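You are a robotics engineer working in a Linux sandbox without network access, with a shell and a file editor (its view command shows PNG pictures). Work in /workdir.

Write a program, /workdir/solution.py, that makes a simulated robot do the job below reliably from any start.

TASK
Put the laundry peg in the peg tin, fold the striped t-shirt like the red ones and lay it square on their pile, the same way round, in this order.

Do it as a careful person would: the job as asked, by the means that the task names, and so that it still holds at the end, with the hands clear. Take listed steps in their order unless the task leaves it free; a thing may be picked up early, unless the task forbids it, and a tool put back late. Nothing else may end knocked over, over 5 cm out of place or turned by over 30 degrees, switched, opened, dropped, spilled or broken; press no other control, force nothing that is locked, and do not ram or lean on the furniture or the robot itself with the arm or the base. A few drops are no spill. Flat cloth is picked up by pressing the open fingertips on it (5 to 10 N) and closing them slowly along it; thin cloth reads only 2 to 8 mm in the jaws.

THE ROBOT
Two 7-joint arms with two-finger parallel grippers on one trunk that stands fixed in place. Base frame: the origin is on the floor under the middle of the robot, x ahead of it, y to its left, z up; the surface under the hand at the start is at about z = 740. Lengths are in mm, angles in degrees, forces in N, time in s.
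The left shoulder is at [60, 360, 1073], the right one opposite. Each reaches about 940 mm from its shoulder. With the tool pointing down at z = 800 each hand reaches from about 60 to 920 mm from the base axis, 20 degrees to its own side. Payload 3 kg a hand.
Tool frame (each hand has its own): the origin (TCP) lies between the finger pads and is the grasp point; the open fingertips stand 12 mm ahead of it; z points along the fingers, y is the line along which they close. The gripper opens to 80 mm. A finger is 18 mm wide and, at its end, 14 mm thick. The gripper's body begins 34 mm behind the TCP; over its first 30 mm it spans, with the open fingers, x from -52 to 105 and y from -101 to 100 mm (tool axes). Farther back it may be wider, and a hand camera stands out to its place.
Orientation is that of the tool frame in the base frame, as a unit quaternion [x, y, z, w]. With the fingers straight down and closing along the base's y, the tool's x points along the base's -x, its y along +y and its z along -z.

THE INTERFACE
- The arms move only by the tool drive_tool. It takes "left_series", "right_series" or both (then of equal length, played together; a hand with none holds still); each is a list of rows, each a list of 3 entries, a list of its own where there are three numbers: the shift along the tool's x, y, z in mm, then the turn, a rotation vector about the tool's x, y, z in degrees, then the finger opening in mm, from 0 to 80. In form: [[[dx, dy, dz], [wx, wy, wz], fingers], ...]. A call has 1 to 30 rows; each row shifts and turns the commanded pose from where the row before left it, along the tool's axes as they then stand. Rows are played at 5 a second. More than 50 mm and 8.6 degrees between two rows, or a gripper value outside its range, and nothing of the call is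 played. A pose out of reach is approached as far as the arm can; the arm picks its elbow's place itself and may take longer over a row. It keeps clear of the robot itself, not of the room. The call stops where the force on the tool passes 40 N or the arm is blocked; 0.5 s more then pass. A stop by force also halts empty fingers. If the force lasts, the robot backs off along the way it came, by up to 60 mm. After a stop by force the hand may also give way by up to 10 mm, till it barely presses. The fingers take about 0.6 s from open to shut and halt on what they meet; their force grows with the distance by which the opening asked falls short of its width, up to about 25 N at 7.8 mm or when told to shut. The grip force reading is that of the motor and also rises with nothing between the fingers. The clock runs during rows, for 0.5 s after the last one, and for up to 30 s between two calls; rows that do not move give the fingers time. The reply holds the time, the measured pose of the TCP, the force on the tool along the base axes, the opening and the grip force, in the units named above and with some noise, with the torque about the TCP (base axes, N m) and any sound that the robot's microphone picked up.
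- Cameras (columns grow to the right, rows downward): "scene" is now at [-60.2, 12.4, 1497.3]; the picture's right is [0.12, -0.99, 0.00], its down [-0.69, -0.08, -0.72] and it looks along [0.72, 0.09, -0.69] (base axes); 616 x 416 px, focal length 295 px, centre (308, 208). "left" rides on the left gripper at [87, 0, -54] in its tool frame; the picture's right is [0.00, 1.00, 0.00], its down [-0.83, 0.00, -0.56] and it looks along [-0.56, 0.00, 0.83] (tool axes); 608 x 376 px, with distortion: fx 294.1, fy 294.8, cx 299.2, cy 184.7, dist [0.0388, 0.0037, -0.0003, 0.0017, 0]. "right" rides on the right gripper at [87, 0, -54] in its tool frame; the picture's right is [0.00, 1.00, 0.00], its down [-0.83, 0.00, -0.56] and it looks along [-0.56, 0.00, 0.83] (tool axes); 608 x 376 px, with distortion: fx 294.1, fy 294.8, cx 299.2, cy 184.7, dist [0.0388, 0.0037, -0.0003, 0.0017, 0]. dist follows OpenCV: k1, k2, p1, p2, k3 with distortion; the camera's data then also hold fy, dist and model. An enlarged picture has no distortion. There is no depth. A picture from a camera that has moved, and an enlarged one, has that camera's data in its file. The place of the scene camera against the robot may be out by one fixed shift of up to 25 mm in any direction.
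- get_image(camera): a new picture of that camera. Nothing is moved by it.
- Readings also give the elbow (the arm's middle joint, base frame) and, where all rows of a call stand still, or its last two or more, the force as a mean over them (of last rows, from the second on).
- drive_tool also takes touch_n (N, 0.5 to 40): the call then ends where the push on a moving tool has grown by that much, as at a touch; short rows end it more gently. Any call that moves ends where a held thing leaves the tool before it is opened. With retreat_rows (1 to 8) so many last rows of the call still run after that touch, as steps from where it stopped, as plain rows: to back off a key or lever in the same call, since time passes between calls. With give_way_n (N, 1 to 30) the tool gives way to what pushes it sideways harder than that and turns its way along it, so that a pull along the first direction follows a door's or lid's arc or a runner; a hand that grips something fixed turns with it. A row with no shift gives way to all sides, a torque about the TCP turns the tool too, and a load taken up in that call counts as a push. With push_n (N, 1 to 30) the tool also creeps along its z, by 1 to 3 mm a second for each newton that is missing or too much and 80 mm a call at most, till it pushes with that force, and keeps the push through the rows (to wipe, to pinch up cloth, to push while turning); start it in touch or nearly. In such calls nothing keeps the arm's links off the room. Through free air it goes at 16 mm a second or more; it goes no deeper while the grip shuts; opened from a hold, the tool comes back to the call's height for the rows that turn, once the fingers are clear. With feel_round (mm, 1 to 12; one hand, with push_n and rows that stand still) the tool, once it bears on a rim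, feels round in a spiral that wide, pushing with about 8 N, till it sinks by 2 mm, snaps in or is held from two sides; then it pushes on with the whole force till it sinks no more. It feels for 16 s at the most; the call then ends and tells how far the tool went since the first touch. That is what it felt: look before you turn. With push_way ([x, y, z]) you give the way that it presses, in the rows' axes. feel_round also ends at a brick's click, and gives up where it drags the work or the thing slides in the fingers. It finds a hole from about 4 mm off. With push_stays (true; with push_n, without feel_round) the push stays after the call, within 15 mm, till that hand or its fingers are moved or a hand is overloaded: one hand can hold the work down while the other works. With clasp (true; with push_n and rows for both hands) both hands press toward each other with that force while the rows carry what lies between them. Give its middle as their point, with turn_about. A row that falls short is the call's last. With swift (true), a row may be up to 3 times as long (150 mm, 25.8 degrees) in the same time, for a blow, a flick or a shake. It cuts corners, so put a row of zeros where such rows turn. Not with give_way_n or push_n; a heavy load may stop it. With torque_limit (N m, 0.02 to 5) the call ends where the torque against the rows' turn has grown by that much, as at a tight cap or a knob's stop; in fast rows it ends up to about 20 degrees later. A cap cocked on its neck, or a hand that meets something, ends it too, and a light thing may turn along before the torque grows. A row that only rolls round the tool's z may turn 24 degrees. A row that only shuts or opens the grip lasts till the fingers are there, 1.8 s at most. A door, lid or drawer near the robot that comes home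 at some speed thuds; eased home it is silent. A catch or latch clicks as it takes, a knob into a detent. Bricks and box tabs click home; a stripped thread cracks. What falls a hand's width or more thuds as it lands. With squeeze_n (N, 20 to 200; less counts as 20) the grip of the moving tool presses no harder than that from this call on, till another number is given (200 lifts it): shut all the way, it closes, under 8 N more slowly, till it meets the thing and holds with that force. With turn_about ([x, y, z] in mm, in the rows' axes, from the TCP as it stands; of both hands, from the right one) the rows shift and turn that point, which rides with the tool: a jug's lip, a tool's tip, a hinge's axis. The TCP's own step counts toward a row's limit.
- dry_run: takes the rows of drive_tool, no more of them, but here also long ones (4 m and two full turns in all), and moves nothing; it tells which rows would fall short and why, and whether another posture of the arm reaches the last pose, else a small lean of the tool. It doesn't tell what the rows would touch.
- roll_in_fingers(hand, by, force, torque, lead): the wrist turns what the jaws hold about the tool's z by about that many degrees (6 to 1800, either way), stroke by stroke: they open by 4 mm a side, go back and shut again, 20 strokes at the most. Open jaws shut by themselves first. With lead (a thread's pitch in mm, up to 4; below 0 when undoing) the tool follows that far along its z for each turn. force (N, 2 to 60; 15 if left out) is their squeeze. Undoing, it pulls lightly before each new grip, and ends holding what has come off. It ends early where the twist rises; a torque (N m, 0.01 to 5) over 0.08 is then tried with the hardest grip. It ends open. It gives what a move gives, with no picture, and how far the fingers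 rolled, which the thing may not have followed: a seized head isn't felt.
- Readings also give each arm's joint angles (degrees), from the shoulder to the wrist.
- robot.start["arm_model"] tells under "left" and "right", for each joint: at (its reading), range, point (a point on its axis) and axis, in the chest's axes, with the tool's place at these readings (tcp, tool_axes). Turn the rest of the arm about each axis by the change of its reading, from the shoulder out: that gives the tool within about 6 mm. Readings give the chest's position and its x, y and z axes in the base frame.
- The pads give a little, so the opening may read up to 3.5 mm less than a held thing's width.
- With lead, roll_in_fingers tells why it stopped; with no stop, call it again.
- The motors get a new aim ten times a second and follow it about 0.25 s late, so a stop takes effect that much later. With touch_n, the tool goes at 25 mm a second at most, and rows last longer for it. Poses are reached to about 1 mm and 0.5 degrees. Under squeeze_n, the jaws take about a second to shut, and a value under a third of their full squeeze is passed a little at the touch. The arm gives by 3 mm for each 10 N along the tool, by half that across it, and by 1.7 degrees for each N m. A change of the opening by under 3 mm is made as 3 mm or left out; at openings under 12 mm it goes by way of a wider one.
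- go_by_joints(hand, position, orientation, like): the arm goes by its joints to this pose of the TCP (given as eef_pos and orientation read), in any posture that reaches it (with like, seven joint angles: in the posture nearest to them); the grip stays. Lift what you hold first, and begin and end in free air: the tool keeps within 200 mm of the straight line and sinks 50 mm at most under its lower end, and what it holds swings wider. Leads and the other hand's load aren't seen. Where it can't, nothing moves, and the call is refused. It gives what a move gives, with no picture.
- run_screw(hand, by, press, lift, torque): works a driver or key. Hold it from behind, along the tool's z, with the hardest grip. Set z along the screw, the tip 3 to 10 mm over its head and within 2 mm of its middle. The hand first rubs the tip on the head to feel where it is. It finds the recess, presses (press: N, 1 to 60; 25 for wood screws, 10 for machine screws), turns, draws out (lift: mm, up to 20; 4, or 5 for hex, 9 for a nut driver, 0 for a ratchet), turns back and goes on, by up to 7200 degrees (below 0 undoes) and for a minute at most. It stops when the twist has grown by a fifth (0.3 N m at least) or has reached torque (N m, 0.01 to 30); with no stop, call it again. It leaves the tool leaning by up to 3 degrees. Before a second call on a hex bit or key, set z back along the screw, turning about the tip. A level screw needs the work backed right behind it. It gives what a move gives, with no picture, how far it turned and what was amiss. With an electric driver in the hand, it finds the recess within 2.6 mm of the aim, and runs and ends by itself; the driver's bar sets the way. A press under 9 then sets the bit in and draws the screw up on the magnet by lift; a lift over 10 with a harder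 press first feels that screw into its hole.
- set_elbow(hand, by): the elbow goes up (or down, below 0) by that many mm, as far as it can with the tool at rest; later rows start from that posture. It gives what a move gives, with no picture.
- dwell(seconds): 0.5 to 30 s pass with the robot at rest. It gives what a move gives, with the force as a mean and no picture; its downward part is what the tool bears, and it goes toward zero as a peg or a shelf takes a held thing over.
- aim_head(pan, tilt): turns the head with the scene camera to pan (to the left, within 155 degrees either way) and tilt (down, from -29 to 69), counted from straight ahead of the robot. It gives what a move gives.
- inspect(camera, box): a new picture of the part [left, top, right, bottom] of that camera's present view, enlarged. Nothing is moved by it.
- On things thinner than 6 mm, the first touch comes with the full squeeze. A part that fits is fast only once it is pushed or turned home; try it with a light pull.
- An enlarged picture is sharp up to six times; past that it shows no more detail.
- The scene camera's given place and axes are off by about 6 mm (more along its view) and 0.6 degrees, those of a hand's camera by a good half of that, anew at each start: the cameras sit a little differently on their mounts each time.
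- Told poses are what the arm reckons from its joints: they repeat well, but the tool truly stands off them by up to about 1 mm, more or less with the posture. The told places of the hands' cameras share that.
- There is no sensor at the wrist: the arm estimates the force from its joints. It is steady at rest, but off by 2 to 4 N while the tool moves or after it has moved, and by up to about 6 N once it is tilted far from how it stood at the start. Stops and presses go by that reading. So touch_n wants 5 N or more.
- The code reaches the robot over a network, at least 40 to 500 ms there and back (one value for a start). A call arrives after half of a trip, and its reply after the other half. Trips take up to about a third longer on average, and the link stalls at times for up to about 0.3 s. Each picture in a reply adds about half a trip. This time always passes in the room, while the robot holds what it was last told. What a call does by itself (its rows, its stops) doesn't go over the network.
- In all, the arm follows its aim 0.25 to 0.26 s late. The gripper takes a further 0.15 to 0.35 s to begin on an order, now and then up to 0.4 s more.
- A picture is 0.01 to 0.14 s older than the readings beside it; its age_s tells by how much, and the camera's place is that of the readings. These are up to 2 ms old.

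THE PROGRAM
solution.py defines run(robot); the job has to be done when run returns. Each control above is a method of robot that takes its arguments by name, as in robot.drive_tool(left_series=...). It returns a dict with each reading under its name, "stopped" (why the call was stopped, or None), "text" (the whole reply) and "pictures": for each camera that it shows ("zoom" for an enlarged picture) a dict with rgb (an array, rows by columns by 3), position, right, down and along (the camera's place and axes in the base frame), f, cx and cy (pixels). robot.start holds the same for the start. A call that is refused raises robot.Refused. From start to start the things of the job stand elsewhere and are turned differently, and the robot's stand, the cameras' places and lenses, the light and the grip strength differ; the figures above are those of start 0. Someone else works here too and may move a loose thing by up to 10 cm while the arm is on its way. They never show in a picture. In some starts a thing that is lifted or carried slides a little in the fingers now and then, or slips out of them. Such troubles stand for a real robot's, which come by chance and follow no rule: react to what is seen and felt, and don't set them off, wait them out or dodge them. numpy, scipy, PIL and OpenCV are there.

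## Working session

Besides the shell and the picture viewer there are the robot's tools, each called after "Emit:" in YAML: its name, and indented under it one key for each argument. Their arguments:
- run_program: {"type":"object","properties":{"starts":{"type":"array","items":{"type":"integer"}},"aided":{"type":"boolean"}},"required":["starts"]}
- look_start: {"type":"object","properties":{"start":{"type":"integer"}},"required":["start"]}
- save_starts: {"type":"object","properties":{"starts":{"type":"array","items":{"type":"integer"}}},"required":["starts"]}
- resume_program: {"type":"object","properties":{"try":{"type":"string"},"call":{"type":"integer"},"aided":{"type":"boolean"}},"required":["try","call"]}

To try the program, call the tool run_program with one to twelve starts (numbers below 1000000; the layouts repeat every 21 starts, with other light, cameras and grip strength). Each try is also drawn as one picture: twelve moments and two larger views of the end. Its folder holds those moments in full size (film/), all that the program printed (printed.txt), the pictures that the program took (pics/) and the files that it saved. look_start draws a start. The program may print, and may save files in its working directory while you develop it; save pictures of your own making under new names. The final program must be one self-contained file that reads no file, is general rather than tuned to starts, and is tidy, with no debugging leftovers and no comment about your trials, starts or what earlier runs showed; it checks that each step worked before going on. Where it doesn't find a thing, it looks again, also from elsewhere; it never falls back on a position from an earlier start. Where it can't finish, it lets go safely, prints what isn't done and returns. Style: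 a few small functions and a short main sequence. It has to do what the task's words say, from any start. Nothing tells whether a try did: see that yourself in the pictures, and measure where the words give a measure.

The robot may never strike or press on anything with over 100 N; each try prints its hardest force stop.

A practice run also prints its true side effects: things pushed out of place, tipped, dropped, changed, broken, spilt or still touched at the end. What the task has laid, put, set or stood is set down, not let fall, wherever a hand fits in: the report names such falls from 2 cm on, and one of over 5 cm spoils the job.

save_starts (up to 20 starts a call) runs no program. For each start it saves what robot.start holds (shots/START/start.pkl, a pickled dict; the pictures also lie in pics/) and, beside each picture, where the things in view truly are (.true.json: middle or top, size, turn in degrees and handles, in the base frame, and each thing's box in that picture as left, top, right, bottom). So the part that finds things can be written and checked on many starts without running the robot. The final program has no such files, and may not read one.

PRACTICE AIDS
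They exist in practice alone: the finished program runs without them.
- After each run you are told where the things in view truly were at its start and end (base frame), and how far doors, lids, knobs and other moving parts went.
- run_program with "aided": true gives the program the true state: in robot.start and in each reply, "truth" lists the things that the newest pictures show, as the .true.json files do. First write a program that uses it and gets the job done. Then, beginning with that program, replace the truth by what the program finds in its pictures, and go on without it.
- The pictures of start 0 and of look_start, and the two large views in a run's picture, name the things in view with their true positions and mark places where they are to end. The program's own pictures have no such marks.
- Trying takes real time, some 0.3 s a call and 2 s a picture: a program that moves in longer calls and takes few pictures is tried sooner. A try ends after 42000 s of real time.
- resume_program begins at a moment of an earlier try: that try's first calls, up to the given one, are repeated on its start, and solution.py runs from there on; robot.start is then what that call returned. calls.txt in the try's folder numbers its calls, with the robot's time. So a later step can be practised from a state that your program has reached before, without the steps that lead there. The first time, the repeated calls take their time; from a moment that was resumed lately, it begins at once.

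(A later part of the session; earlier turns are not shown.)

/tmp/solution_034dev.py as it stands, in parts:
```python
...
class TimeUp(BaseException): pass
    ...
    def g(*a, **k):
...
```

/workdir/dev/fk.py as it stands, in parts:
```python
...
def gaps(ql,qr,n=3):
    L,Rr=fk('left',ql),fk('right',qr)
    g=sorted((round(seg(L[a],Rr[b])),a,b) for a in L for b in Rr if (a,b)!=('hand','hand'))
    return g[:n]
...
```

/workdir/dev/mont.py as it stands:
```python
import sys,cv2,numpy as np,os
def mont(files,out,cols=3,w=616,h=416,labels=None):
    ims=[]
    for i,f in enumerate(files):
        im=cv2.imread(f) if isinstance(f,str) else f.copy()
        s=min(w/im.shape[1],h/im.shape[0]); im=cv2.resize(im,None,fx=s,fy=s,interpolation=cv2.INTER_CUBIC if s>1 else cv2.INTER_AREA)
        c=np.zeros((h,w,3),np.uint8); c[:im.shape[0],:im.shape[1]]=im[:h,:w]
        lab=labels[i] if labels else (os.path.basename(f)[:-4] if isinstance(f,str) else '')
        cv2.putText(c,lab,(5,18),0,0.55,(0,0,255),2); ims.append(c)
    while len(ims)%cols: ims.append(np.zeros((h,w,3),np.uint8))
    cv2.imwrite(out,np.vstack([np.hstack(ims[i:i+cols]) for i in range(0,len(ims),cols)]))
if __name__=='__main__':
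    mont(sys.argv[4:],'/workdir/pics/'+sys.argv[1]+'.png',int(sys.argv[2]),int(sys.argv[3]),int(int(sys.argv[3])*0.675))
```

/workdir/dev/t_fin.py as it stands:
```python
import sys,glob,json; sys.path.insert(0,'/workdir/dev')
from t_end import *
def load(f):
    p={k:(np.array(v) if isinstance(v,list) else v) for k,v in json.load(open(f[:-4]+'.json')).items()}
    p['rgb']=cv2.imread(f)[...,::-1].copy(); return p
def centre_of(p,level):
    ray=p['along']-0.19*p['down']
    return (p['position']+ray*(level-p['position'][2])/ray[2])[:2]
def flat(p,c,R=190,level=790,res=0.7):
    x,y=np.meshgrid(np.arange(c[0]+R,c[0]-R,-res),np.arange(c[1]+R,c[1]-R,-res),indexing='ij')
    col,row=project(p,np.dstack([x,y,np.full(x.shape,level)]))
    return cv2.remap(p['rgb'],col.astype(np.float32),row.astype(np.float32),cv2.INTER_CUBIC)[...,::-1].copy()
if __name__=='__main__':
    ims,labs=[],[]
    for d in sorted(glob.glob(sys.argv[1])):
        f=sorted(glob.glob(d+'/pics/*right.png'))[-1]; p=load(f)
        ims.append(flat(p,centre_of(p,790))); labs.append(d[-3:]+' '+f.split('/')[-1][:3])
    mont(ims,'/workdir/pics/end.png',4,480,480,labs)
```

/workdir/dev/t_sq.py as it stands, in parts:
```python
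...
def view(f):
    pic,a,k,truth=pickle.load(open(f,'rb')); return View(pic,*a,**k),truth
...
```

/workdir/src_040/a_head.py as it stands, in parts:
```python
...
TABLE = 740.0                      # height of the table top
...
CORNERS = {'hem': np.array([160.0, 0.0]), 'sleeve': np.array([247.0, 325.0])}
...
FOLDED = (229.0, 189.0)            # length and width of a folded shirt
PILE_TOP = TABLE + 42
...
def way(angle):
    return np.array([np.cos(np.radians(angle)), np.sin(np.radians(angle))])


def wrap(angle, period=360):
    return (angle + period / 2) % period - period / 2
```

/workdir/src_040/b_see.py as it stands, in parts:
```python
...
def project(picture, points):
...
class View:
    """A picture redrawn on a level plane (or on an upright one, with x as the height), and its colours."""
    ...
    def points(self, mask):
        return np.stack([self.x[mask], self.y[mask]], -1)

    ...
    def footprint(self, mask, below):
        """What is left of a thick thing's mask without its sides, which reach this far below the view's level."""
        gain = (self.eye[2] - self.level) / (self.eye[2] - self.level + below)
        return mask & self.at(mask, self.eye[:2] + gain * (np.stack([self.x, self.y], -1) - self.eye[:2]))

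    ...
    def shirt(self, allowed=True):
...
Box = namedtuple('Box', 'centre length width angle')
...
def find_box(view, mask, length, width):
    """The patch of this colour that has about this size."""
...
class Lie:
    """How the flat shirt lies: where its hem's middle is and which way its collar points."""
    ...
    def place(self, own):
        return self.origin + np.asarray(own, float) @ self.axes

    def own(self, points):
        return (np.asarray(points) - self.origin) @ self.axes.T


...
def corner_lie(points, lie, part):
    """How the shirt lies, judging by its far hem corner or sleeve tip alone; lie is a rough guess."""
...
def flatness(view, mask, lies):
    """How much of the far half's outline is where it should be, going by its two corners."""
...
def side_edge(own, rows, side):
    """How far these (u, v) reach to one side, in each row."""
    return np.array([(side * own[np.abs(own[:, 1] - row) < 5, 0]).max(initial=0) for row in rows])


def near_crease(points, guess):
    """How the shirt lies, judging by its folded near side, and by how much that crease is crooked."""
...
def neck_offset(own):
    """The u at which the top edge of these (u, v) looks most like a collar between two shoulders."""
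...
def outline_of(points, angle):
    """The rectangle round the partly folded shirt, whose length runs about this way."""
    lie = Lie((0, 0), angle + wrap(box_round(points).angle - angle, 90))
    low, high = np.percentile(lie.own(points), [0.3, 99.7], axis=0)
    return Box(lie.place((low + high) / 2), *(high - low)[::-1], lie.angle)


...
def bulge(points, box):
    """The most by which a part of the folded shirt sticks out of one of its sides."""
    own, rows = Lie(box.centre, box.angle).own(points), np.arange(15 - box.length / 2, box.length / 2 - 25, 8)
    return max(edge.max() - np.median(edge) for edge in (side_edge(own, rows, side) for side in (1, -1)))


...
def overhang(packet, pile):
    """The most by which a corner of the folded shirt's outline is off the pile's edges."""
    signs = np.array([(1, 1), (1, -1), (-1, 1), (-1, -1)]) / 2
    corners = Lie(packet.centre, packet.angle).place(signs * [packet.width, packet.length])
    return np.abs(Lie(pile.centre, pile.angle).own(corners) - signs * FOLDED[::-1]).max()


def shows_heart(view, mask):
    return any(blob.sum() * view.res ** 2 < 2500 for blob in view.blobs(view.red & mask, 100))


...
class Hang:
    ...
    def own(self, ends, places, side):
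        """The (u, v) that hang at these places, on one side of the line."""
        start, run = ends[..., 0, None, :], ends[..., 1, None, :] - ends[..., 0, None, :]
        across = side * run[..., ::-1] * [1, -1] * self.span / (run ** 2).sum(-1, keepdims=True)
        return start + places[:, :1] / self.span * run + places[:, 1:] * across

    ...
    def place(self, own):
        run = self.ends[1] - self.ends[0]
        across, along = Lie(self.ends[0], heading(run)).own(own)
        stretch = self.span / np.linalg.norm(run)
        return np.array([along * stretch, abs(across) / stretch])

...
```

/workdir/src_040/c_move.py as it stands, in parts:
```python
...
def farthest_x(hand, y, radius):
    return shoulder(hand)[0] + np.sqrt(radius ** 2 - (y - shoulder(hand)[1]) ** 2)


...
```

```bash
cd /workdir; cat > dev/t_gap.py <<'E'
import sys,re; sys.path.insert(0,'/workdir/dev'); from fk import *
for l in open(sys.argv[1]):
    q=re.findall(r'q\[([-\d,]+)\]',l); p=re.findall(r'[LR]\[([-\d,]+)\] F\[([-\d,]+)\]',l)
    if len(q)==2 and int(p[0][0].split(',')[2])<950:
        ql,qr=[list(map(int,x.split(','))) for x in q]
        print('  ',l.split()[0],p[0][0],'F',p[0][1],'|',p[1][0],'F',p[1][1],ql,qr,*[f'{g}:{a}-{b}' for g,a,b in gaps(ql,qr,2)],l.split(']')[-1].strip()[:70])
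    elif '===' in l or 'SHORT' in l or 'TROUBLE' in l: print(l.rstrip()[:170])
E
python3 dev/t_gap.py runs/041_start250/log.txt; tail -1 runs/041_start250/log.txt | cut -c1-40
```

```text
===== (620, 61) 0 0 20
   #4 696,92,882 F 0,0,0 | 544,-168,882 F 0,2,0 [6, 39, 21, 93, -17, 51, -148] [14, 11, 3, 142, -41, 10, 57] 247:w6-hand 253:w7-hand 
   #5 695,-38,771 F 0,0,-1 | 546,-40,771 F 0,-1,0 [13, 64, 29, 69, -33, 54, -133] [35, 35, -6, 123, -55, 9, 85] 122:w6-w7 148:w6-w6 
   #6 695,-19,761 F 0,0,-1 | 544,-19,762 F 0,-1,1 [11, 64, 29, 72, -33, 53, -134] [36, 37, -5, 120, -54, 9, 86] 116:w6-w7 143:w6-w6 
   #7 687,44,948 F 0,-1,0 | 553,-22,947 F 0,0,2 [-3, 40, 38, 87, -27, 62, -113] [11, 13, 23, 130, -22, 20, 26] 154:w6-w7 179:w6-hand 
===== (620, 61) + + 20
   #12 694,90,882 F 0,1,-1 | 544,-169,881 F 0,-2,0 [-13, 48, 45, 92, -39, 57, -136] [-26, 16, 42, 140, -63, 17, 72] 262:w7-hand 269:hand-w7 
   #13 696,-40,771 F -1,1,0 | 545,-39,772 F 0,0,1 [8, 68, 38, 68, -42, 58, -130] [-1, 40, 32, 120, -82, 28, 98] 122:w6-w7 131:w6-w6 
   #14 696,-19,766 F -2,-2,8 | 545,-19,760 F -1,0,2 [5, 66, 38, 72, -42, 55, -130] [2, 43, 32, 117, -83, 29, 99] 129:w6-w6 133:w6-w7 
   #15 687,43,943 F 0,1,-1 | 552,-21,948 F 1,0,0 [-6, 44, 43, 86, -32, 64, -111] [-27, 24, 61, 127, -51, 28, 45] 151:w6-w7 161:w6-hand 
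===== (620, 61) - + 20
   #22 697,93,882 F -1,0,-1 | 544,-169,879 F 0,-1,1 [25, 37, -3, 93, 2, 49, -158] [-24, 16, 40, 140, -61, 17, 71] 251:w6-hand 274:w7-hand 
   #23 696,-40,771 F 0,2,0 | 545,-39,772 F 1,-1,-1 [13, 65, 30, 68, -33, 55, -133] [0, 40, 31, 120, -82, 26, 98] 122:w6-w6 122:w6-w7 
   #24 696,-20,765 F 3,-2,5 | 545,-19,761 F 1,-2,0 [10, 63, 30, 73, -34, 52, -134] [2, 43, 30, 117, -82, 28, 99] 122:w6-w7 130:w6-w6 
   #25 686,42,944 F 0,1,-1 | 551,-21,948 F 0,0,-1 [-3, 41, 39, 86, -28, 62, -112] [-24, 23, 58, 127, -49, 28, 44] 150:w6-w7 175:w6-hand 
===== (620, 61) - - 20
   #31 695,91,882 F 0,1,0 | 544,-170,881 F 0,-2,-2 [25, 37, -3, 93, 2, 50, -158] [33, 11, -14, 144, -30, 8, 48] 247:w6-hand 271:w7-hand 
   #32 695,-38,771 F 0,0,0 | 545,-38,772 F 0,0,1 [12, 65, 30, 69, -34, 55, -133] [49, 36, -17, 126, -32, 3, 68] 125:w6-w7 159:fore-w7 
   #33 696,-21,765 F 0,-3,7 | 545,-20,761 F 1,0,0 [10, 64, 30, 72, -34, 52, -134] [50, 38, -16, 123, -31, 4, 69] 125:w6-w7 156:fore-w7 
   #34 688,43,943 F 0,1,0 | 553,-21,947 F 1,-1,0 [-5, 43, 42, 86, -31, 64, -111] [28, 12, 6, 130, -13, 19, 19] 148:w6-w7 168:w6-hand 
===== (620, 61) + - 20
   #40 696,91,884 F -1,0,0 | 544,-170,881 F 0,0,0 [-13, 48, 45, 91, -38, 57, -136] [33, 11, -14, 144, -29, 8, 48] 266:w7-hand 272:hand-w7 
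   #41 695,-40,772 F 0,2,0 | 545,-38,772 F 1,-1,0 [8, 68, 38, 68, -42, 57, -130] [49, 35, -17, 126, -32, 3, 67] 121:w6-w7 152:w6-hand 
   #42 696,-20,765 F 0,-4,8 | 545,-19,760 F 2,-1,-2 [6, 66, 37, 72, -42, 55, -130] [50, 38, -16, 123, -30, 4, 68] 124:w6-w7 159:fore-w7 
   #43 687,44,943 F 1,0,0 | 552,-20,947 F 0,0,0 [-6, 43, 43, 86, -32, 63, -110] [29, 12, 5, 130, -13, 19, 19] 152:w6-w7 173:w6-hand 
===== (600, -32) 0 0 20
   #49 673,-5,883 F -1,1,0 | 523,-262,880 F 2,-1,0 [11, 42, 24, 90, -20, 48, -138] [-3, 6, 9, 151, -44, 4, 48] 254:w7-hand 260:hand-w7 
   #50 675,-133,772 F 1,0,0 | 525,-134,788 F 0,0,1 [10, 84, 61, 54, -68, 67, -121] [26, 27, -7, 133, -75, 4, 94] 126:w6-w7 137:w6-hand 
SHORT right 17 0 [525.0, -133.0, 771.0]  row 5 (row 5: the arm would meet the other arm; short by 18.0 mm and 0.0 degrees)
   #51 675,-114,761 F 1,0,-1 | 524,-114,762 F 2,0,0 [7, 83, 60, 59, -69, 65, -120] [30, 32, -8, 129, -79, 3, 102] 129:w6-w7 143:w6-w6 
   #52 669,-49,947 F 0,0,-2 | 533,-115,947 F -1,0,-1 [-7, 64, 69, 74, -59, 79, -96] [-4, 3, 31, 143, -7, 14, 8] 174:w6-w7 176:w7-hand 
===== (600, -32) + + 20
   #58 674,-5,882 F 0,0,-1 | 525,-264,881 F -1,-1,0 [-5, 51, 46, 88, -42, 54, -128] [-38, 9, 42, 149, -58, 8, 59] 257:w7-hand 262:hand-w7 
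   #59 675,-133,773 F 0,0,0 | 525,-132,771 F -1,0,0 [15, 77, 46, 54, -52, 62, -124] [47, 32, -26, 137, -45, -6, 73] 132:w6-w7 156:w6-hand 
   #60 674,-114,760 F 0,1,0 | 525,-114,761 F 0,0,0 [12, 76, 46, 61, -53, 58, -123] [49, 34, -25, 135, -44, -6, 74] 118:w6-w7 144:w6-hand 
   #61 668,-50,947 F -1,0,-1 | 532,-114,947 F 0,-1,0 [0, 53, 52, 75, -42, 71, -101] [19, 3, 8, 144, -4, 13, 6] 172:w6-w7 183:w7-hand 
===== (600, -32) - + 20
   #67 675,-4,881 F 0,1,-1 | 526,-263,884 F 1,-1,1 [29, 40, 2, 90, -1, 46, -149] [-35, 8, 39, 149, -55, 8, 57] 244:w6-hand 255:w7-hand 
   #68 676,-132,771 F 1,0,0 | 526,-134,788 F 0,1,0 [11, 84, 60, 54, -68, 67, -121] [-10, 31, 29, 132, -90, 19, 100] 120:w6-w7 132:w6-hand 
SHORT right 17 0 [525.0, -133.0, 771.0]  row 5 (row 5: the arm would meet the other arm; short by 18.0 mm and 0.0 degrees)
   #69 674,-114,762 F 0,0,0 | 525,-113,761 F 1,-2,1 [7, 82, 60, 60, -68, 65, -120] [-6, 36, 28, 128, -93, 21, 104] 126:w6-w7 138:w6-w6 
   #70 668,-49,946 F -1,1,0 | 531,-116,947 F 0,0,-1 [-6, 63, 67, 74, -57, 78, -96] [-49, 11, 73, 142, -32, 16, 26] 172:w6-w7 174:w7-hand 
===== (600, -32) - - 20
   #77 674,-4,881 F 0,0,0 | 525,-264,882 F 0,-1,0 [29, 39, 2, 91, -1, 46, -149] [26, 6, -18, 153, -29, 2, 37] 249:w6-hand 258:w7-hand 
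   #78 675,-133,772 F 0,-1,2 | 525,-133,771 F 0,0,0 [15, 77, 46, 55, -52, 61, -124] [51, 32, -25, 140, -19, -8, 51] 124:w6-w7 149:w6-hand 
   #79 675,-112,760 F -1,0,-1 | 525,-113,760 F 0,-1,0 [12, 75, 45, 61, -53, 58, -123] [52, 34, -24, 138, -18, -7, 52] 124:w6-w7 149:w6-hand 
   #80 667,-52,947 F -1,1,-1 | 532,-114,948 F 0,0,0 [1, 53, 51, 75, -42, 71, -101] [41, 3, -14, 144, -2, 14, 3] 166:w6-w7 179:w7-hand 
===== (600, -32) + - 20
   #87 677,-1,882 F 0,0,-1 | 525,-264,882 F 0,0,0 [-5, 51, 46, 88, -42, 55, -128] [25, 6, -17, 153, -27, 2, 36] 258:w7-hand 265:hand-w7 
   #88 674,-133,771 F 0,1,-1 | 525,-132,771 F 0,-1,0 [15, 77, 47, 55, -53, 61, -123] [50, 32, -24, 140, -17, -8, 49] 122:w6-w7 151:w6-hand 
   #89 675,-114,762 F -1,0,-2 | 525,-113,761 F 0,-2,0 [10, 77, 48, 61, -56, 59, -122] [53, 34, -24, 138, -16, -8, 50] 127:w6-w7 143:w6-hand 
   #90 668,-51,947 F 0,1,0 | 533,-115,947 F -2,0,0 [-1, 55, 54, 74, -44, 73, -100] [41, 3, -13, 144, 0, 14, 2] 175:w6-w7 188:w7-hand 
#91 t207.1 r489 swift L[669,78,1006] F[0
```

```bash
cd /workdir; python3 - <<'E'
import sys,glob; sys.path.insert(0,'/workdir/dev')
from mont import *
F=[];labs=[]
for s,a,b in ((239,14,76),(234,17,53)):
    G=sorted(glob.glob(f'/workdir/runs/040_start{s}/pics/*.png'))[a:b]; F+=G; labs+=[f'{s} '+g.split('/')[-1][:5] for g in G]
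mont(F,'/workdir/pics/m.png',9,220,140,labs)
E
```

```text
(no output)
```

View /workdir/pics/m.png

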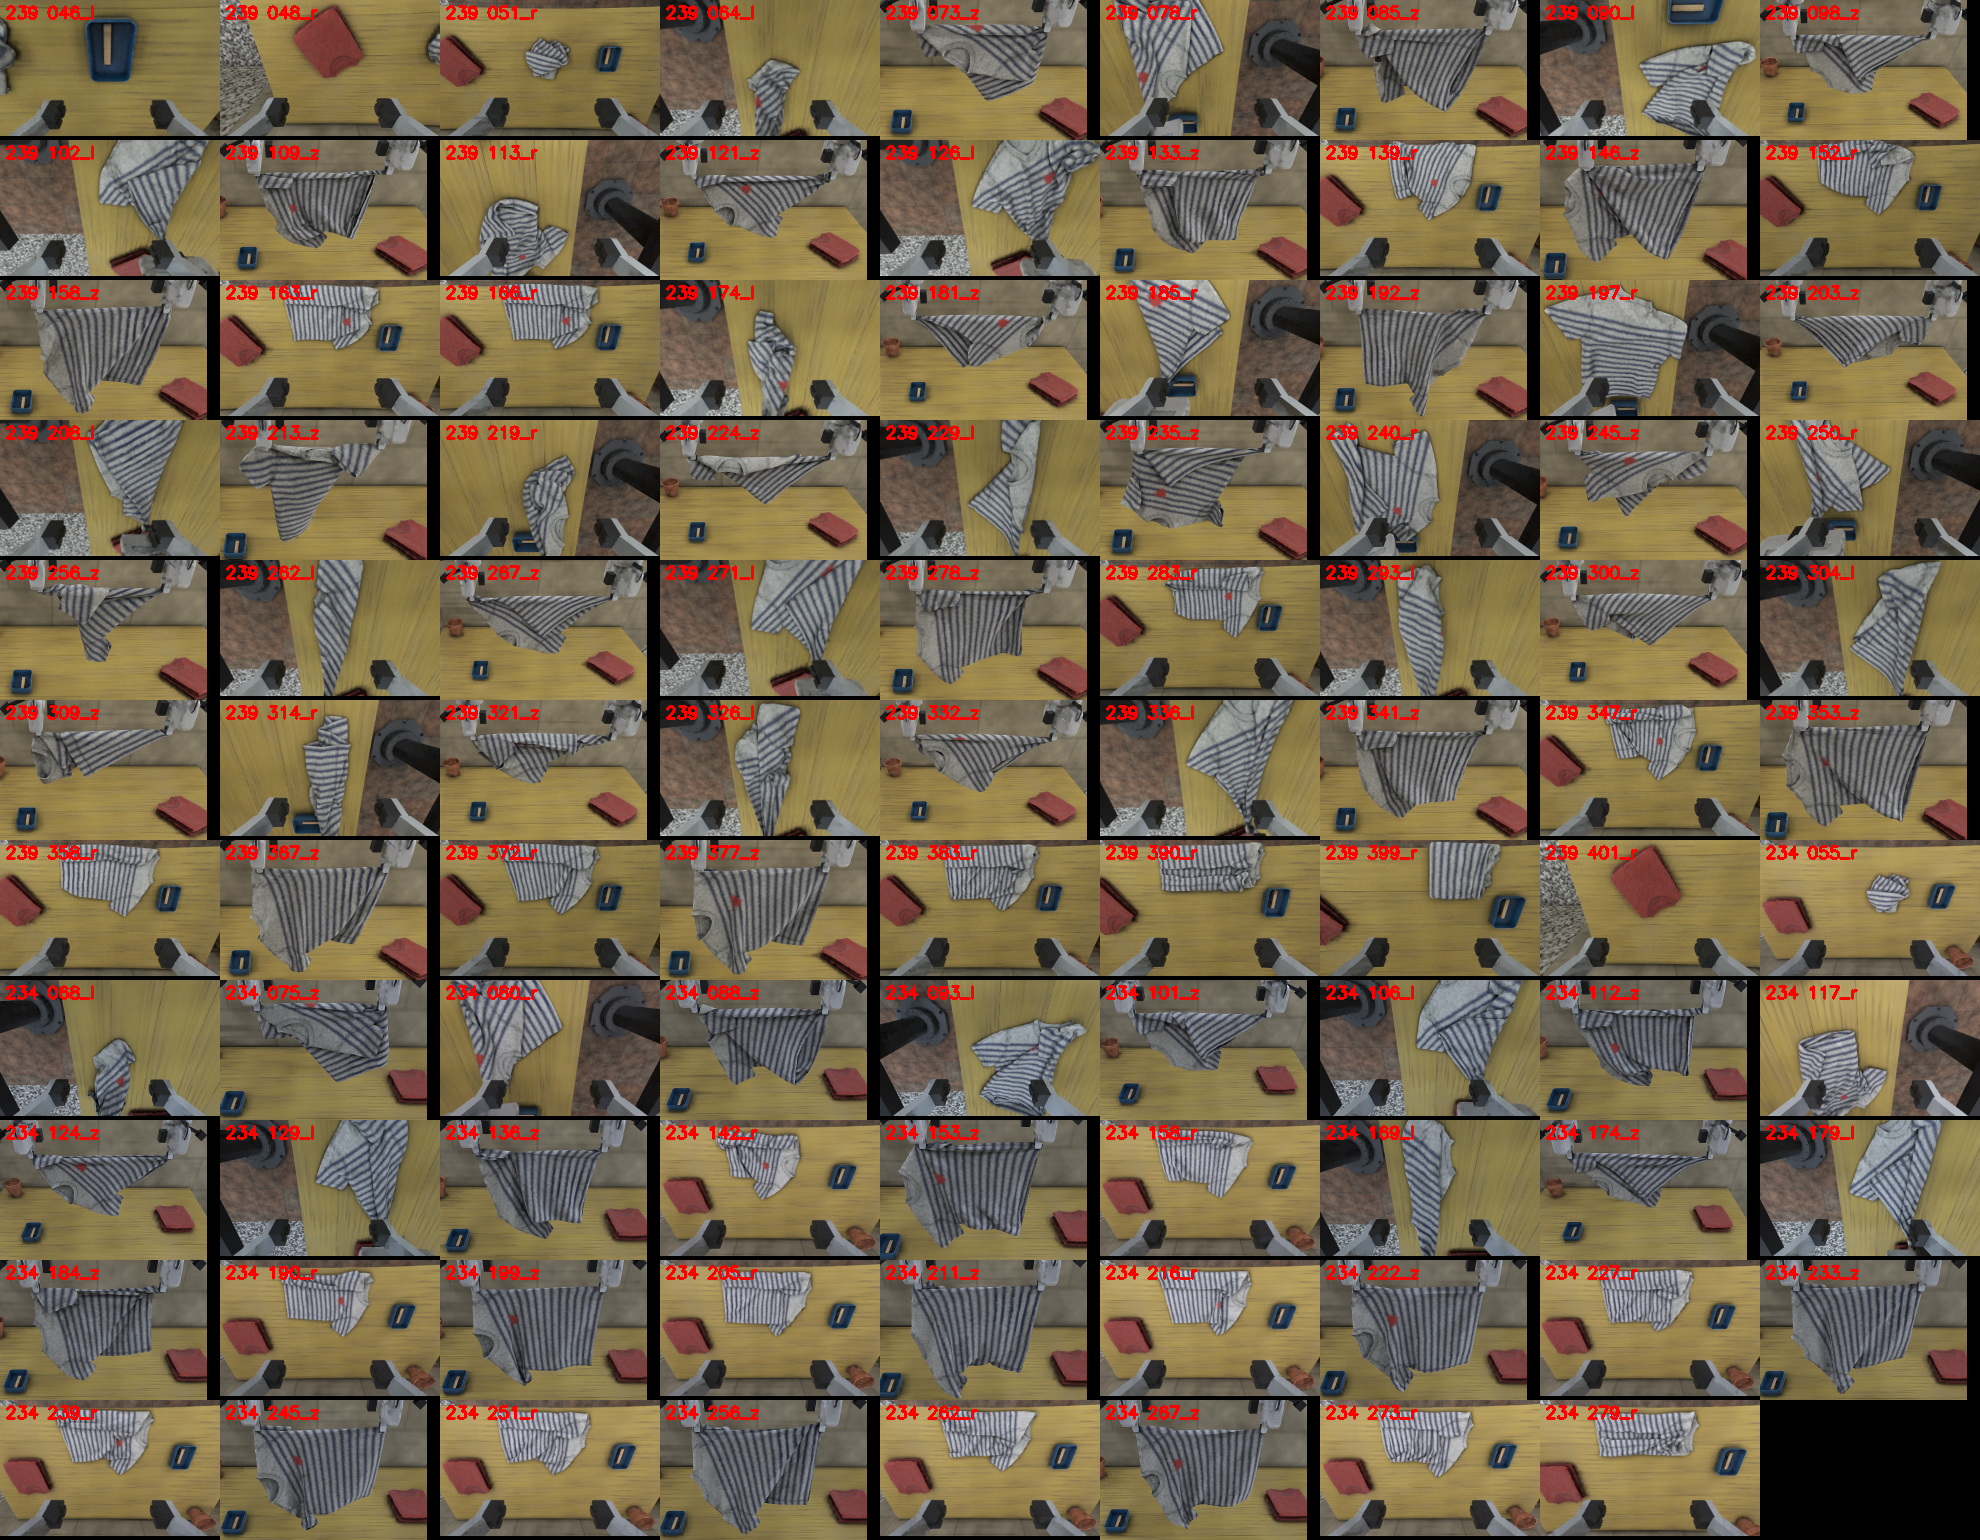

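```bash
cd /workdir; cat > dev/t_lay.py <<'E'
import sys,glob,json; sys.path.insert(0,'/workdir/dev')
from t_fin import *
ims,labs=[],[]
for d in sorted(glob.glob(sys.argv[1])):
    F=sorted(glob.glob(d+'/pics/*.png'))
    for i,f in enumerate(F):
        if i<8 or 'zoom' not in F[i-1] or 'zoom' in f: continue
        p=load(f)
        if p['position'][2]<1240 or abs(p['right'][1]-1)>0.03: continue
        mid=p['position'][1]; view=View(p,(515+170-318,mid-400),(515+170+318,mid+400),TABLE+5,2.0)
        try: mask=view.shirt()
        except Trouble: continue
        pts=view.points(mask); tin=find_box(view,view.blue,125,85)
        y=min(-44,(tin.centre[1] if tin else 400)-288)-212
        far=min(farthest_x('left',y+375,895),farthest_x('right',y+18,895)); inr=farthest_x('left',y+348,832)-195
        guess=Lie((min(np.clip(inr,515+86,515+110),652,far-240),y),90)
        lies={part:corner_lie(pts,guess,part) for part in CORNERS}; flat=flatness(view,mask,lies); lie,cr=near_crease(pts,guess)
        hem,sleeve=(lie.own(lies[part].place(c))-c for part,c in CORNERS.items())
        dev=np.array([*hem,*(sleeve+[9,10]),neck_offset(lie.own(pts))]); ok=np.abs(dev)<[30,35,36,50,22]
        up=shows_heart(view,mask); nxt='FOLD' if i+1<len(F) and 'zoom' not in F[i+1] and abs(load(F[i+1])['position'][2]-1220)<12 else ''
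        print(d[-3:],f[-13:-10],'heart' if up else 'back ',f'flat {flat:.2f} crooked {cr:.0f}',dev.round().astype(int).tolist(),'' if ok.all() else 'UNTRUE',nxt)
        if not up:
            ims.append(view.rgb[::-1,::-1,::-1][40:250,50:350].copy()); labs.append(f'{d[-3:]} {f[-13:-10]} {flat:.2f} {cr:.0f} {"" if ok.all() else "U"} {nxt[:1]}')
mont(ims,'/workdir/pics/m.png',7,283,198,labs)
E
python3 dev/t_lay.py 'runs/040_*'
```

```text
234 142 heart flat 0.28 crooked 27 [-41, 43, 14, -87, 36] UNTRUE 
234 158 back  flat 0.77 crooked 8 [-17, 10, 12, -2, 0]  
234 190 heart flat 0.98 crooked 27 [-43, -12, 0, -21, -12] UNTRUE 
234 205 back  flat 0.71 crooked 2 [-9, -21, 3, -50, 16] UNTRUE 
234 216 heart flat 0.73 crooked 4 [-1, 18, -3, -44, 8]  
234 227 back  flat 0.52 crooked 4 [-8, -3, -27, -58, -8] UNTRUE 
234 239 heart flat 0.74 crooked 3 [-2, 37, -4, -12, -4] UNTRUE 
234 251 back  flat 0.67 crooked 2 [-7, 8, -10, -51, 8] UNTRUE 
234 262 back  flat 0.85 crooked 3 [-41, 6, -31, -28, -24] UNTRUE 
234 273 back  flat 0.82 crooked 2 [-13, 12, 8, -39, 12]  FOLD
235 107 heart flat 0.43 crooked 9 [-94, 17, 6, 0, -16] UNTRUE 
235 121 back  flat 0.85 crooked 25 [-20, -21, 8, -26, 4]  
235 133 heart flat 1.00 crooked 3 [3, 4, 3, 13, -12]  
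235 146 back  flat 0.91 crooked 2 [1, 15, 1, -11, 8]  FOLD
238 104 back  flat 0.47 crooked 6 [-25, -3, -53, 28, 32] UNTRUE 
238 117 heart flat 0.78 crooked 4 [3, 16, -7, -9, -8]  
238 131 back  flat 0.64 crooked 4 [-24, 0, 2, -44, 8]  FOLD
239 139 heart flat 0.30 crooked 7 [-12, 10, 39, -137, -8] UNTRUE 
239 152 back  flat 0.57 crooked 19 [-71, -4, 2, -19, 0] UNTRUE 
239 163 heart flat 0.43 crooked 5 [-1, 24, -37, -53, 12] UNTRUE 
239 283 heart flat 0.68 crooked 13 [-75, 3, 9, 0, -8] UNTRUE 
239 347 heart flat 0.38 crooked 11 [-35, 19, 26, -87, -16] UNTRUE 
239 358 back  flat 0.71 crooked 7 [-53, -9, 4, 0, -4] UNTRUE 
239 372 back  flat 0.54 crooked 3 [4, 52, -4, -34, 24] UNTRUE 
239 383 back  flat 0.60 crooked 3 [-18, -5, -23, -45, -4]  FOLD
241 108 heart flat 0.55 crooked 25 [-53, 2, 20, -1, -4] UNTRUE 
241 120 back  flat 0.60 crooked 5 [-34, 9, -11, -83, 8] UNTRUE 
241 135 heart flat 0.75 crooked 4 [-2, 20, -4, -26, 0]  
241 149 back  flat 0.74 crooked 3 [6, 4, 5, -33, 12]  FOLD
242 184 heart flat 0.41 crooked 50 [-57, 41, 38, -43, 28] UNTRUE 
242 197 back  flat 0.71 crooked 76 [15, 0, 0, -39, -8]  
242 208 heart flat 0.42 crooked 5 [6, 35, -79, 23, -16] UNTRUE 
242 220 heart flat 0.26 crooked 7 [-18, 41, -114, -25, 36] UNTRUE 
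242 263 heart flat 0.32 crooked 11 [-88, 23, -14, -150, 16] UNTRUE 
242 274 back  flat 0.85 crooked 4 [-51, 6, -8, -39, 4] UNTRUE 
242 286 heart flat 1.00 crooked 2 [6, 21, 3, 10, -8]  
242 297 back  flat 0.67 crooked 4 [-6, -10, -4, -37, 0]  FOLD
243 087 back  flat 1.00 crooked 4 [-62, -16, -29, -1, -28] UNTRUE 
243 100 heart flat 0.87 crooked 4 [3, 35, 9, 10, -8] UNTRUE 
243 112 back  flat 0.70 crooked 5 [-27, -19, -5, -66, 8] UNTRUE 
243 124 heart flat 1.00 crooked 4 [-10, 3, -2, -13, -4]  
243 137 back  flat 1.00 crooked 2 [2, -2, 0, -2, -8]  FOLD
243 269 back  flat 0.98 crooked 4 [-5, -11, 30, 8, 8]  
243 280 heart flat 0.93 crooked 4 [6, 8, 2, -1, -8]  
243 291 back  flat 0.72 crooked 3 [-16, -11, -5, -52, -4] UNTRUE 
243 302 heart flat 0.70 crooked 4 [8, 26, -27, 6, -4]  
243 314 back  flat 0.54 crooked 4 [0, 19, -34, -17, -24] UNTRUE 
243 324 heart flat 0.81 crooked 2 [-19, 13, -32, -12, 0]  
243 336 back  flat 0.40 crooked 13 [-9, 11, -48, -12, -28] UNTRUE 
243 348 heart flat 0.53 crooked 4 [-19, 9, -43, -39, 4] UNTRUE 
243 509 heart flat 1.00 crooked 10 [-33, -6, 9, -14, 8] UNTRUE 
246 031 back  flat 0.13 crooked 0 [-37, 54, -116, -160, -40] UNTRUE 
246 094 back  flat 0.74 crooked 30 [-5, 31, -54, 39, 40] UNTRUE 
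246 107 heart flat 1.00 crooked 3 [-3, 19, 19, 11, -4]  
246 121 back  flat 0.68 crooked 2 [-17, -11, -2, -57, 8] UNTRUE 
246 133 heart flat 0.85 crooked 4 [-3, 15, -5, -16, 4]  
246 145 back  flat 0.73 crooked 2 [-13, -4, 3, -46, 4]  FOLD
246 263 back  flat 0.43 crooked 7 [-23, 21, 11, -29, 4]  
246 275 heart flat 0.78 crooked 4 [0, 21, 8, -18, 4]  
246 287 back  flat 0.89 crooked 2 [-16, -3, -1, -23, 4]  FOLD
247 /10 back  flat 0.08 crooked 27 [-91, 14, -129, -199, -40] UNTRUE 
247 173 back  flat 0.78 crooked 19 [-39, 2, -41, 0, -12] UNTRUE 
247 186 heart flat 0.84 crooked 5 [-4, 21, 24, 8, 4]  
247 198 back  flat 0.65 crooked 3 [4, -4, 4, -20, 0]  FOLD
247 313 heart flat 0.60 crooked 7 [-19, 29, 13, -35, 32] UNTRUE 
247 324 back  flat 1.00 crooked 9 [-62, -4, -37, -19, -28] UNTRUE 
247 336 heart flat 0.65 crooked 4 [-35, 28, 3, -35, 32] UNTRUE 
247 347 back  flat 0.86 crooked 20 [-45, -10, -42, -13, 40] UNTRUE 
247 358 heart flat 0.71 crooked 3 [-4, 20, -9, -36, 28] UNTRUE 
247 369 back  flat 0.49 crooked 4 [-9, -11, -24, -36, -8]  
247 381 heart flat 0.76 crooked 6 [-5, 31, -19, -21, -12]  
247 393 back  flat 0.62 crooked 3 [-10, 9, -13, -42, 4]  FOLD
248 159 heart flat 0.42 crooked 12 [-37, 58, 6, 1, -12] UNTRUE 
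248 171 back  flat 0.71 crooked 75 [7, 3, -4, -31, -8]  
248 183 heart flat 0.74 crooked 4 [7, 16, -6, -10, -8]  
248 194 back  flat 0.87 crooked 1 [-14, 0, 2, -39, 12]  FOLD
248 331 back  flat 0.92 crooked 3 [-24, 3, -19, 2, -28] UNTRUE 
248 343 heart flat 1.00 crooked 2 [-12, 7, 6, 5, -4]  
248 354 back  flat 1.00 crooked 3 [-12, -6, -2, -19, -4]  FOLD
250 103 back  flat 0.99 crooked 23 [-25, 22, -8, 35, -16]  
250 117 heart flat 1.00 crooked 4 [-12, -8, 7, 1, 8]  
250 129 back  flat 0.92 crooked 2 [-3, 7, 0, -14, 0]  FOLD
251 083 back  flat 0.69 crooked 10 [-55, 4, -36, 28, 40] UNTRUE 
251 096 heart flat 0.89 crooked 2 [-4, 11, 4, -18, 0]  
251 108 back  flat 0.79 crooked 2 [-8, -6, 1, -27, 4]  FOLD
```

View /workdir/pics/m.png

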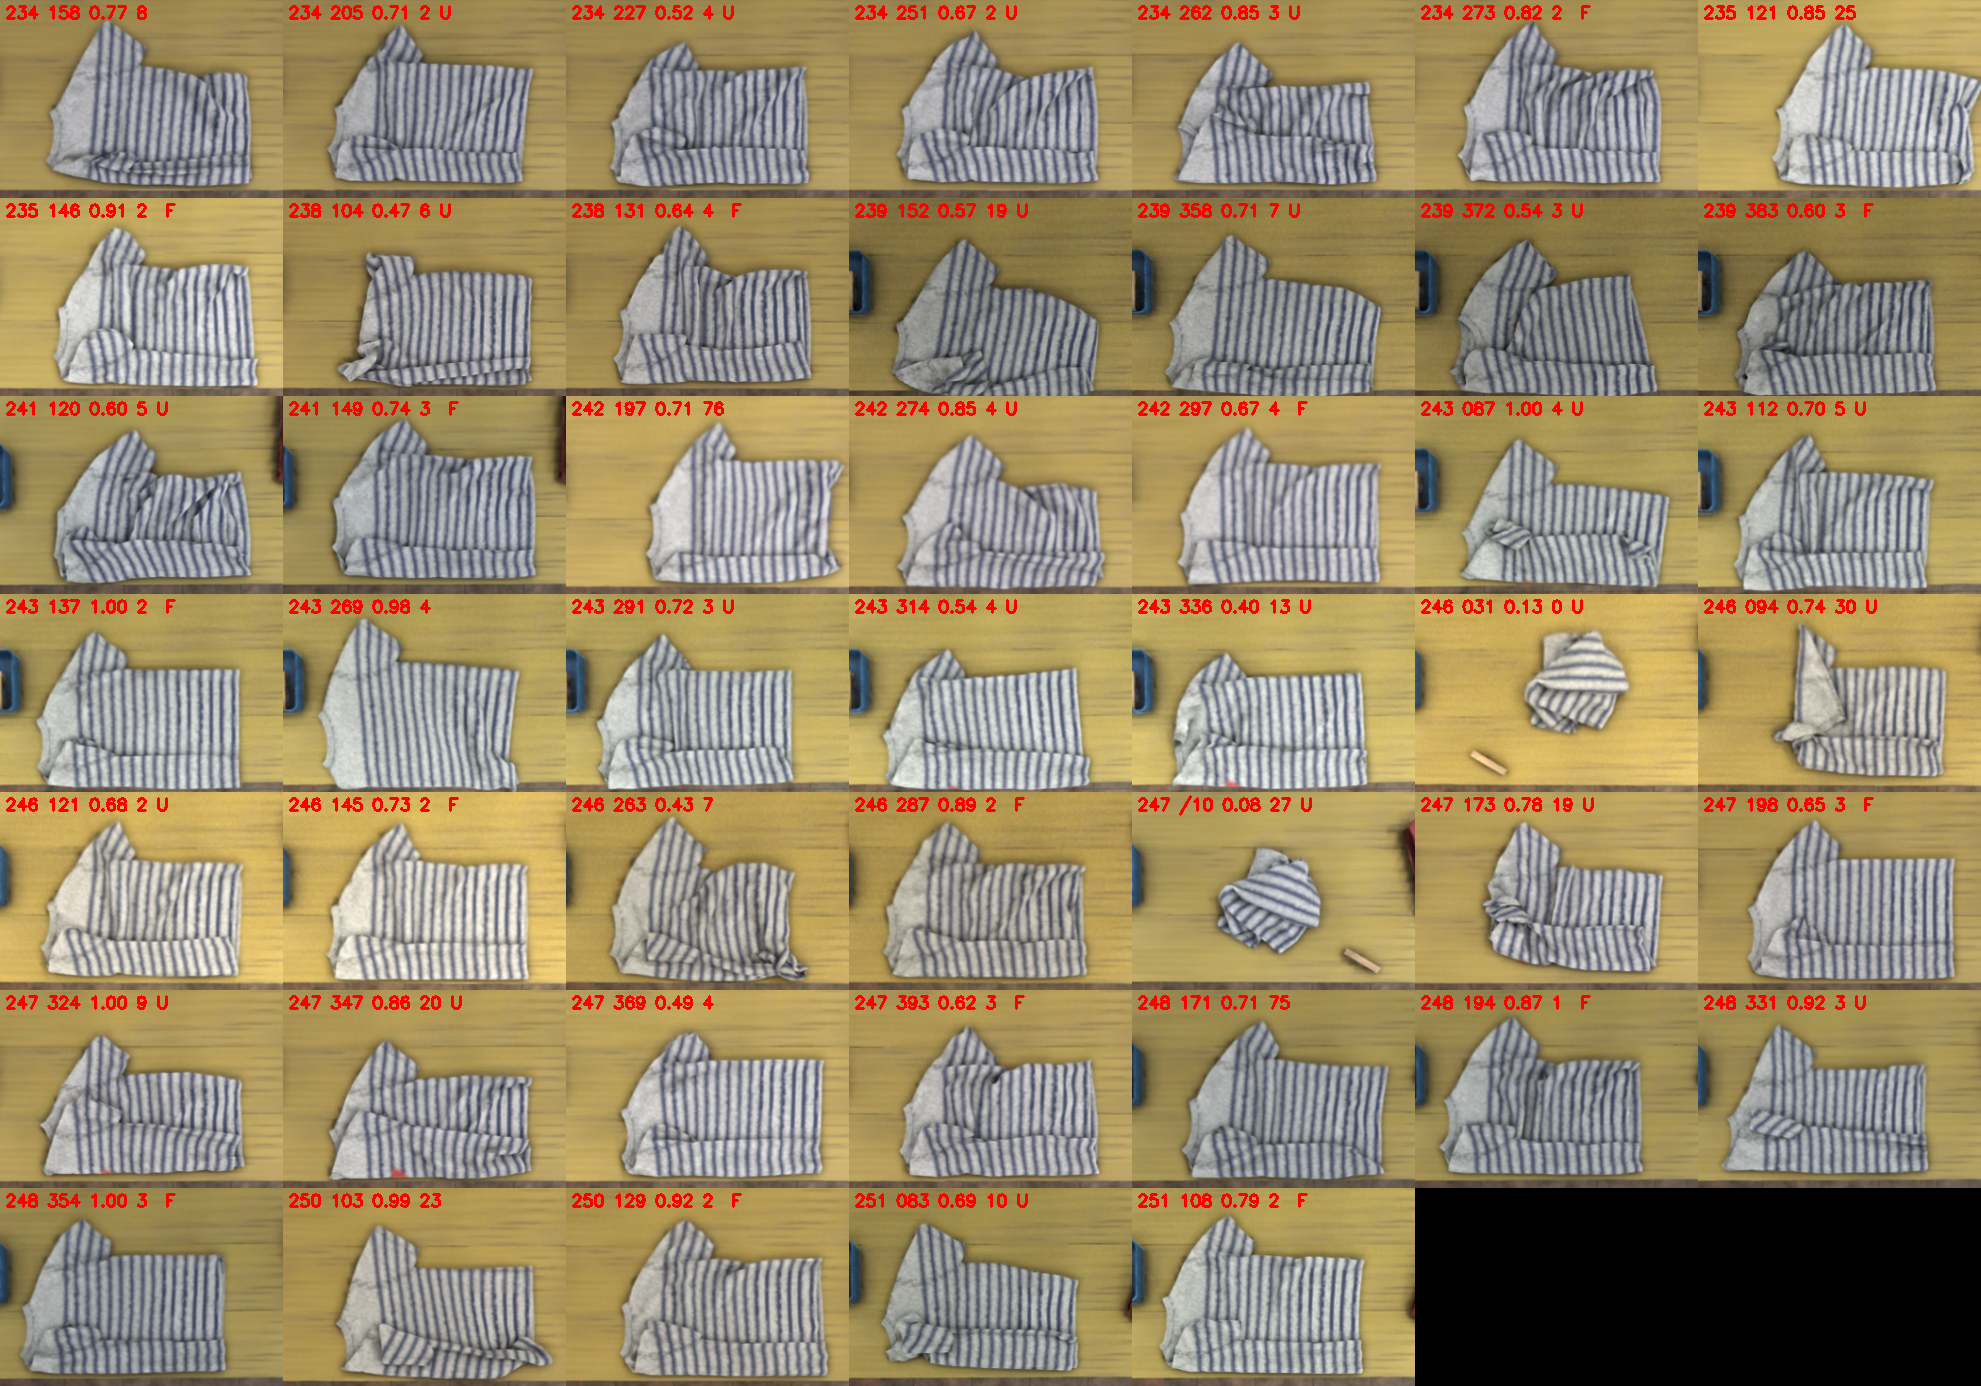

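```bash
cd /workdir; cat > dev/t_place.py <<'E'
import sys,glob,json; sys.path.insert(0,'/workdir/dev')
from t_fin import *
import t_last
ims,labs=[],[]
for d in sorted(glob.glob(sys.argv[1])):
    F=sorted(glob.glob(d+'/pics/*.png'))
    for i,f in enumerate(F):
        if i<8 or 'left' not in f: continue
        p=load(f)
        if abs(p['position'][2]-1140)>6 or abs(p['right'][1]-1)>0.02: continue
        q=load(F[i-1]); c=centre_of(q,774); view=View(q,c-[260,280],c+[260,280],TABLE+34,2.0)
        box=find_box(view,view.footprint(view.red,24),*FOLDED)
        if not box: continue
        ang=wrap(box.angle,90) if abs(wrap(box.angle,90)-10)<30 else box.angle
        pile=Box(box.centre+((229-box.length)/2+2)*way(ang),229,189,ang); lie=Lie(pile.centre,ang)
        for g in F[i+1:i+6]:
            q=load(g)
            if 'right' not in g or np.linalg.norm(centre_of(q,796)-pile.centre)>30 or abs(q['position'][2]-1140)>6: break
            view=View(q,pile.centre-[260,280],pile.centre+[260,280],PILE_TOP+14,2.0)
            pts=view.points(view.footprint(view.shirt(),12)); own=lie.own(pts); pk=outline_of(pts,ang)
            rows=np.arange(-100,105,10); L,Rr=side_edge(own,rows,-1),side_edge(own,rows,1)
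            print(d[-3:],g[-13:-10],'centre',lie.own(pk.centre).round(),'size',round(pk.length),round(pk.width),'turn',round(pk.angle-ang),'over',round(overhang(pk,pile)),'bulge',round(bulge(pts,pk)),'L',np.median(L).round(),L.max().round(),'R',np.median(Rr).round(),Rr.max().round(),'v',own[:,1].min().round(),own[:,1].max().round())
            R=175; v,u=np.meshgrid(np.arange(R,-R,-1.),np.arange(-R,R,1.),indexing='ij'); col,row=project(q,np.dstack([lie.place(np.stack([u,v],-1)),np.full(u.shape,796)]))
            im=cv2.remap(q['rgb'],col.astype(np.float32),row.astype(np.float32),cv2.INTER_CUBIC)[...,::-1].copy()
            for gg,colr in((0,(0,255,255)),(25,(0,0,255))):
                for su in(-1,1):
                    for sv in(-1,1): cv2.drawMarker(im,(int(R+su*(94.5+gg)),int(R-sv*(114.5+gg))),colr,cv2.MARKER_CROSS,12,1)
            ims.append(im); labs.append(d[-3:]+' '+g[-13:-10])
if len(sys.argv)>2:
    for g in sorted(glob.glob(sys.argv[2]+'/pics/*left.png'))[-14:]:
        p=load(g)
        if abs(p['position'][1]-350)<60 and p['position'][2]<1000: ims.append(p['rgb'][:,120:496,::-1].copy()); labs.append(g[-12:-4])
mont(ims,'/workdir/pics/m.png',6,330,330,labs)
E
python3 dev/t_place.py 'runs/040_*' runs/040_start242
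```

```text
234 312 centre [1. 2.] size 234 185 turn 4 over 12 bulge 7 L 88.0 96.0 R 91.0 95.0 v -118.0 126.0
234 318 centre [4. 3.] size 235 179 turn 3 over 15 bulge 5 L 83.0 90.0 R 92.0 95.0 v -117.0 128.0
235 188 centre [6. 8.] size 231 204 turn 3 over 19 bulge 5 L 94.0 101.0 R 104.0 109.0 v -109.0 130.0
235 194 centre [7. 8.] size 232 197 turn -1 over 14 bulge 5 L 89.0 94.0 R 104.0 109.0 v -110.0 130.0
238 174 centre [-1. -2.] size 256 191 turn 0 over 16 bulge 11 L 90.0 100.0 R 93.0 96.0 v -131.0 135.0
238 180 centre [ 7. -2.] size 257 175 turn 0 over 17 bulge 4 L 80.0 83.0 R 93.0 97.0 v -133.0 134.0
239 423 centre [-9.  0.] size 245 201 turn 5 over 25 bulge 11 L 97.0 115.0 R 85.0 92.0 v -123.0 133.0
239 428 centre [-4.  2.] size 247 189 turn 0 over 11 bulge 7 L 93.0 102.0 R 87.0 93.0 v -124.0 132.0
241 191 centre [18.  6.] size 226 193 turn 3 over 25 bulge 16 L 79.0 83.0 R 103.0 116.0 v -109.0 128.0
241 196 centre [10.  5.] size 226 187 turn 5 over 20 bulge 14 L 83.0 89.0 R 98.0 109.0 v -111.0 127.0
242 336 centre [6. 5.] size 248 184 turn -6 over 23 bulge 10 L 79.0 88.0 R 99.0 103.0 v -118.0 143.0
243 185 centre [-186.   33.] size 162 192 turn 39 over 258 bulge 8 L 257.0 284.0 R 0.0 0.0 v -81.0 147.0
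246 188 centre [-1.  4.] size 255 207 turn -6 over 27 bulge 29 L 79.0 111.0 R 103.0 106.0 v -128.0 140.0
246 194 centre [22.  3.] size 255 206 turn -5 over 41 bulge 28 L 57.0 86.0 R 125.0 128.0 v -129.0 140.0
246 199 centre [18.  3.] size 256 199 turn -3 over 30 bulge 29 L 57.0 87.0 R 114.0 124.0 v -127.0 140.0
246 205 centre [14. -0.] size 259 194 turn 3 over 23 bulge 25 L 65.0 90.0 R 109.0 115.0 v -130.0 134.0
246 210 centre [12. -1.] size 257 190 turn 0 over 16 bulge 25 L 65.0 89.0 R 107.0 109.0 v -133.0 134.0
246 327 centre [17. -1.] size 239 192 turn 0 over 19 bulge 5 L 79.0 82.0 R 110.0 115.0 v -122.0 123.0
246 332 centre [15. -1.] size 240 188 turn 0 over 16 bulge 4 L 79.0 82.0 R 109.0 111.0 v -122.0 125.0
247 237 centre [-207.   13.] size 140 163 turn -21 over 249 bulge 8 L 270.0 285.0 R 0.0 0.0 v -70.0 107.0
247 240 centre [-207.   13.] size 139 164 turn -21 over 250 bulge 9 L 270.0 284.0 R 0.0 0.0 v -70.0 107.0
247 434 centre [-206.   14.] size 142 173 turn -24 over 251 bulge 11 L 270.0 284.0 R 0.0 0.0 v -72.0 112.0
248 235 centre [ 5. 11.] size 232 222 turn -8 over 37 bulge 12 L 94.0 107.0 R 115.0 120.0 v -111.0 145.0
248 240 centre [20.  6.] size 233 224 turn -14 over 61 bulge 18 L 76.0 86.0 R 133.0 138.0 v -122.0 145.0
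248 246 centre [ 2. -3.] size 231 223 turn -7 over 32 bulge 19 L 95.0 110.0 R 109.0 116.0 v -123.0 126.0
248 251 centre [17. -6.] size 234 220 turn -8 over 49 bulge 18 L 82.0 94.0 R 123.0 130.0 v -129.0 127.0
248 256 centre [ 4. -9.] size 232 218 turn -8 over 34 bulge 16 L 95.0 105.0 R 110.0 115.0 v -130.0 123.0
248 394 centre [10.  1.] size 219 201 turn -6 over 26 bulge 10 L 81.0 91.0 R 110.0 118.0 v -114.0 119.0
248 399 centre [8. 1.] size 219 198 turn -5 over 23 bulge 10 L 81.0 91.0 R 108.0 113.0 v -114.0 119.0
248 404 centre [14.  1.] size 219 188 turn -6 over 26 bulge 7 L 75.0 77.0 R 108.0 112.0 v -114.0 119.0
250 172 centre [12. -1.] size 241 215 turn 0 over 26 bulge 12 L 87.0 100.0 R 117.0 122.0 v -124.0 127.0
250 177 centre [ 5. -1.] size 241 210 turn 2 over 20 bulge 11 L 93.0 107.0 R 108.0 111.0 v -127.0 126.0
250 183 centre [10. -3.] size 240 198 turn 0 over 15 bulge 5 L 86.0 93.0 R 108.0 111.0 v -125.0 124.0
251 153 centre [10. -0.] size 223 189 turn 2 over 14 bulge 7 L 83.0 89.0 R 100.0 106.0 v -114.0 117.0
```

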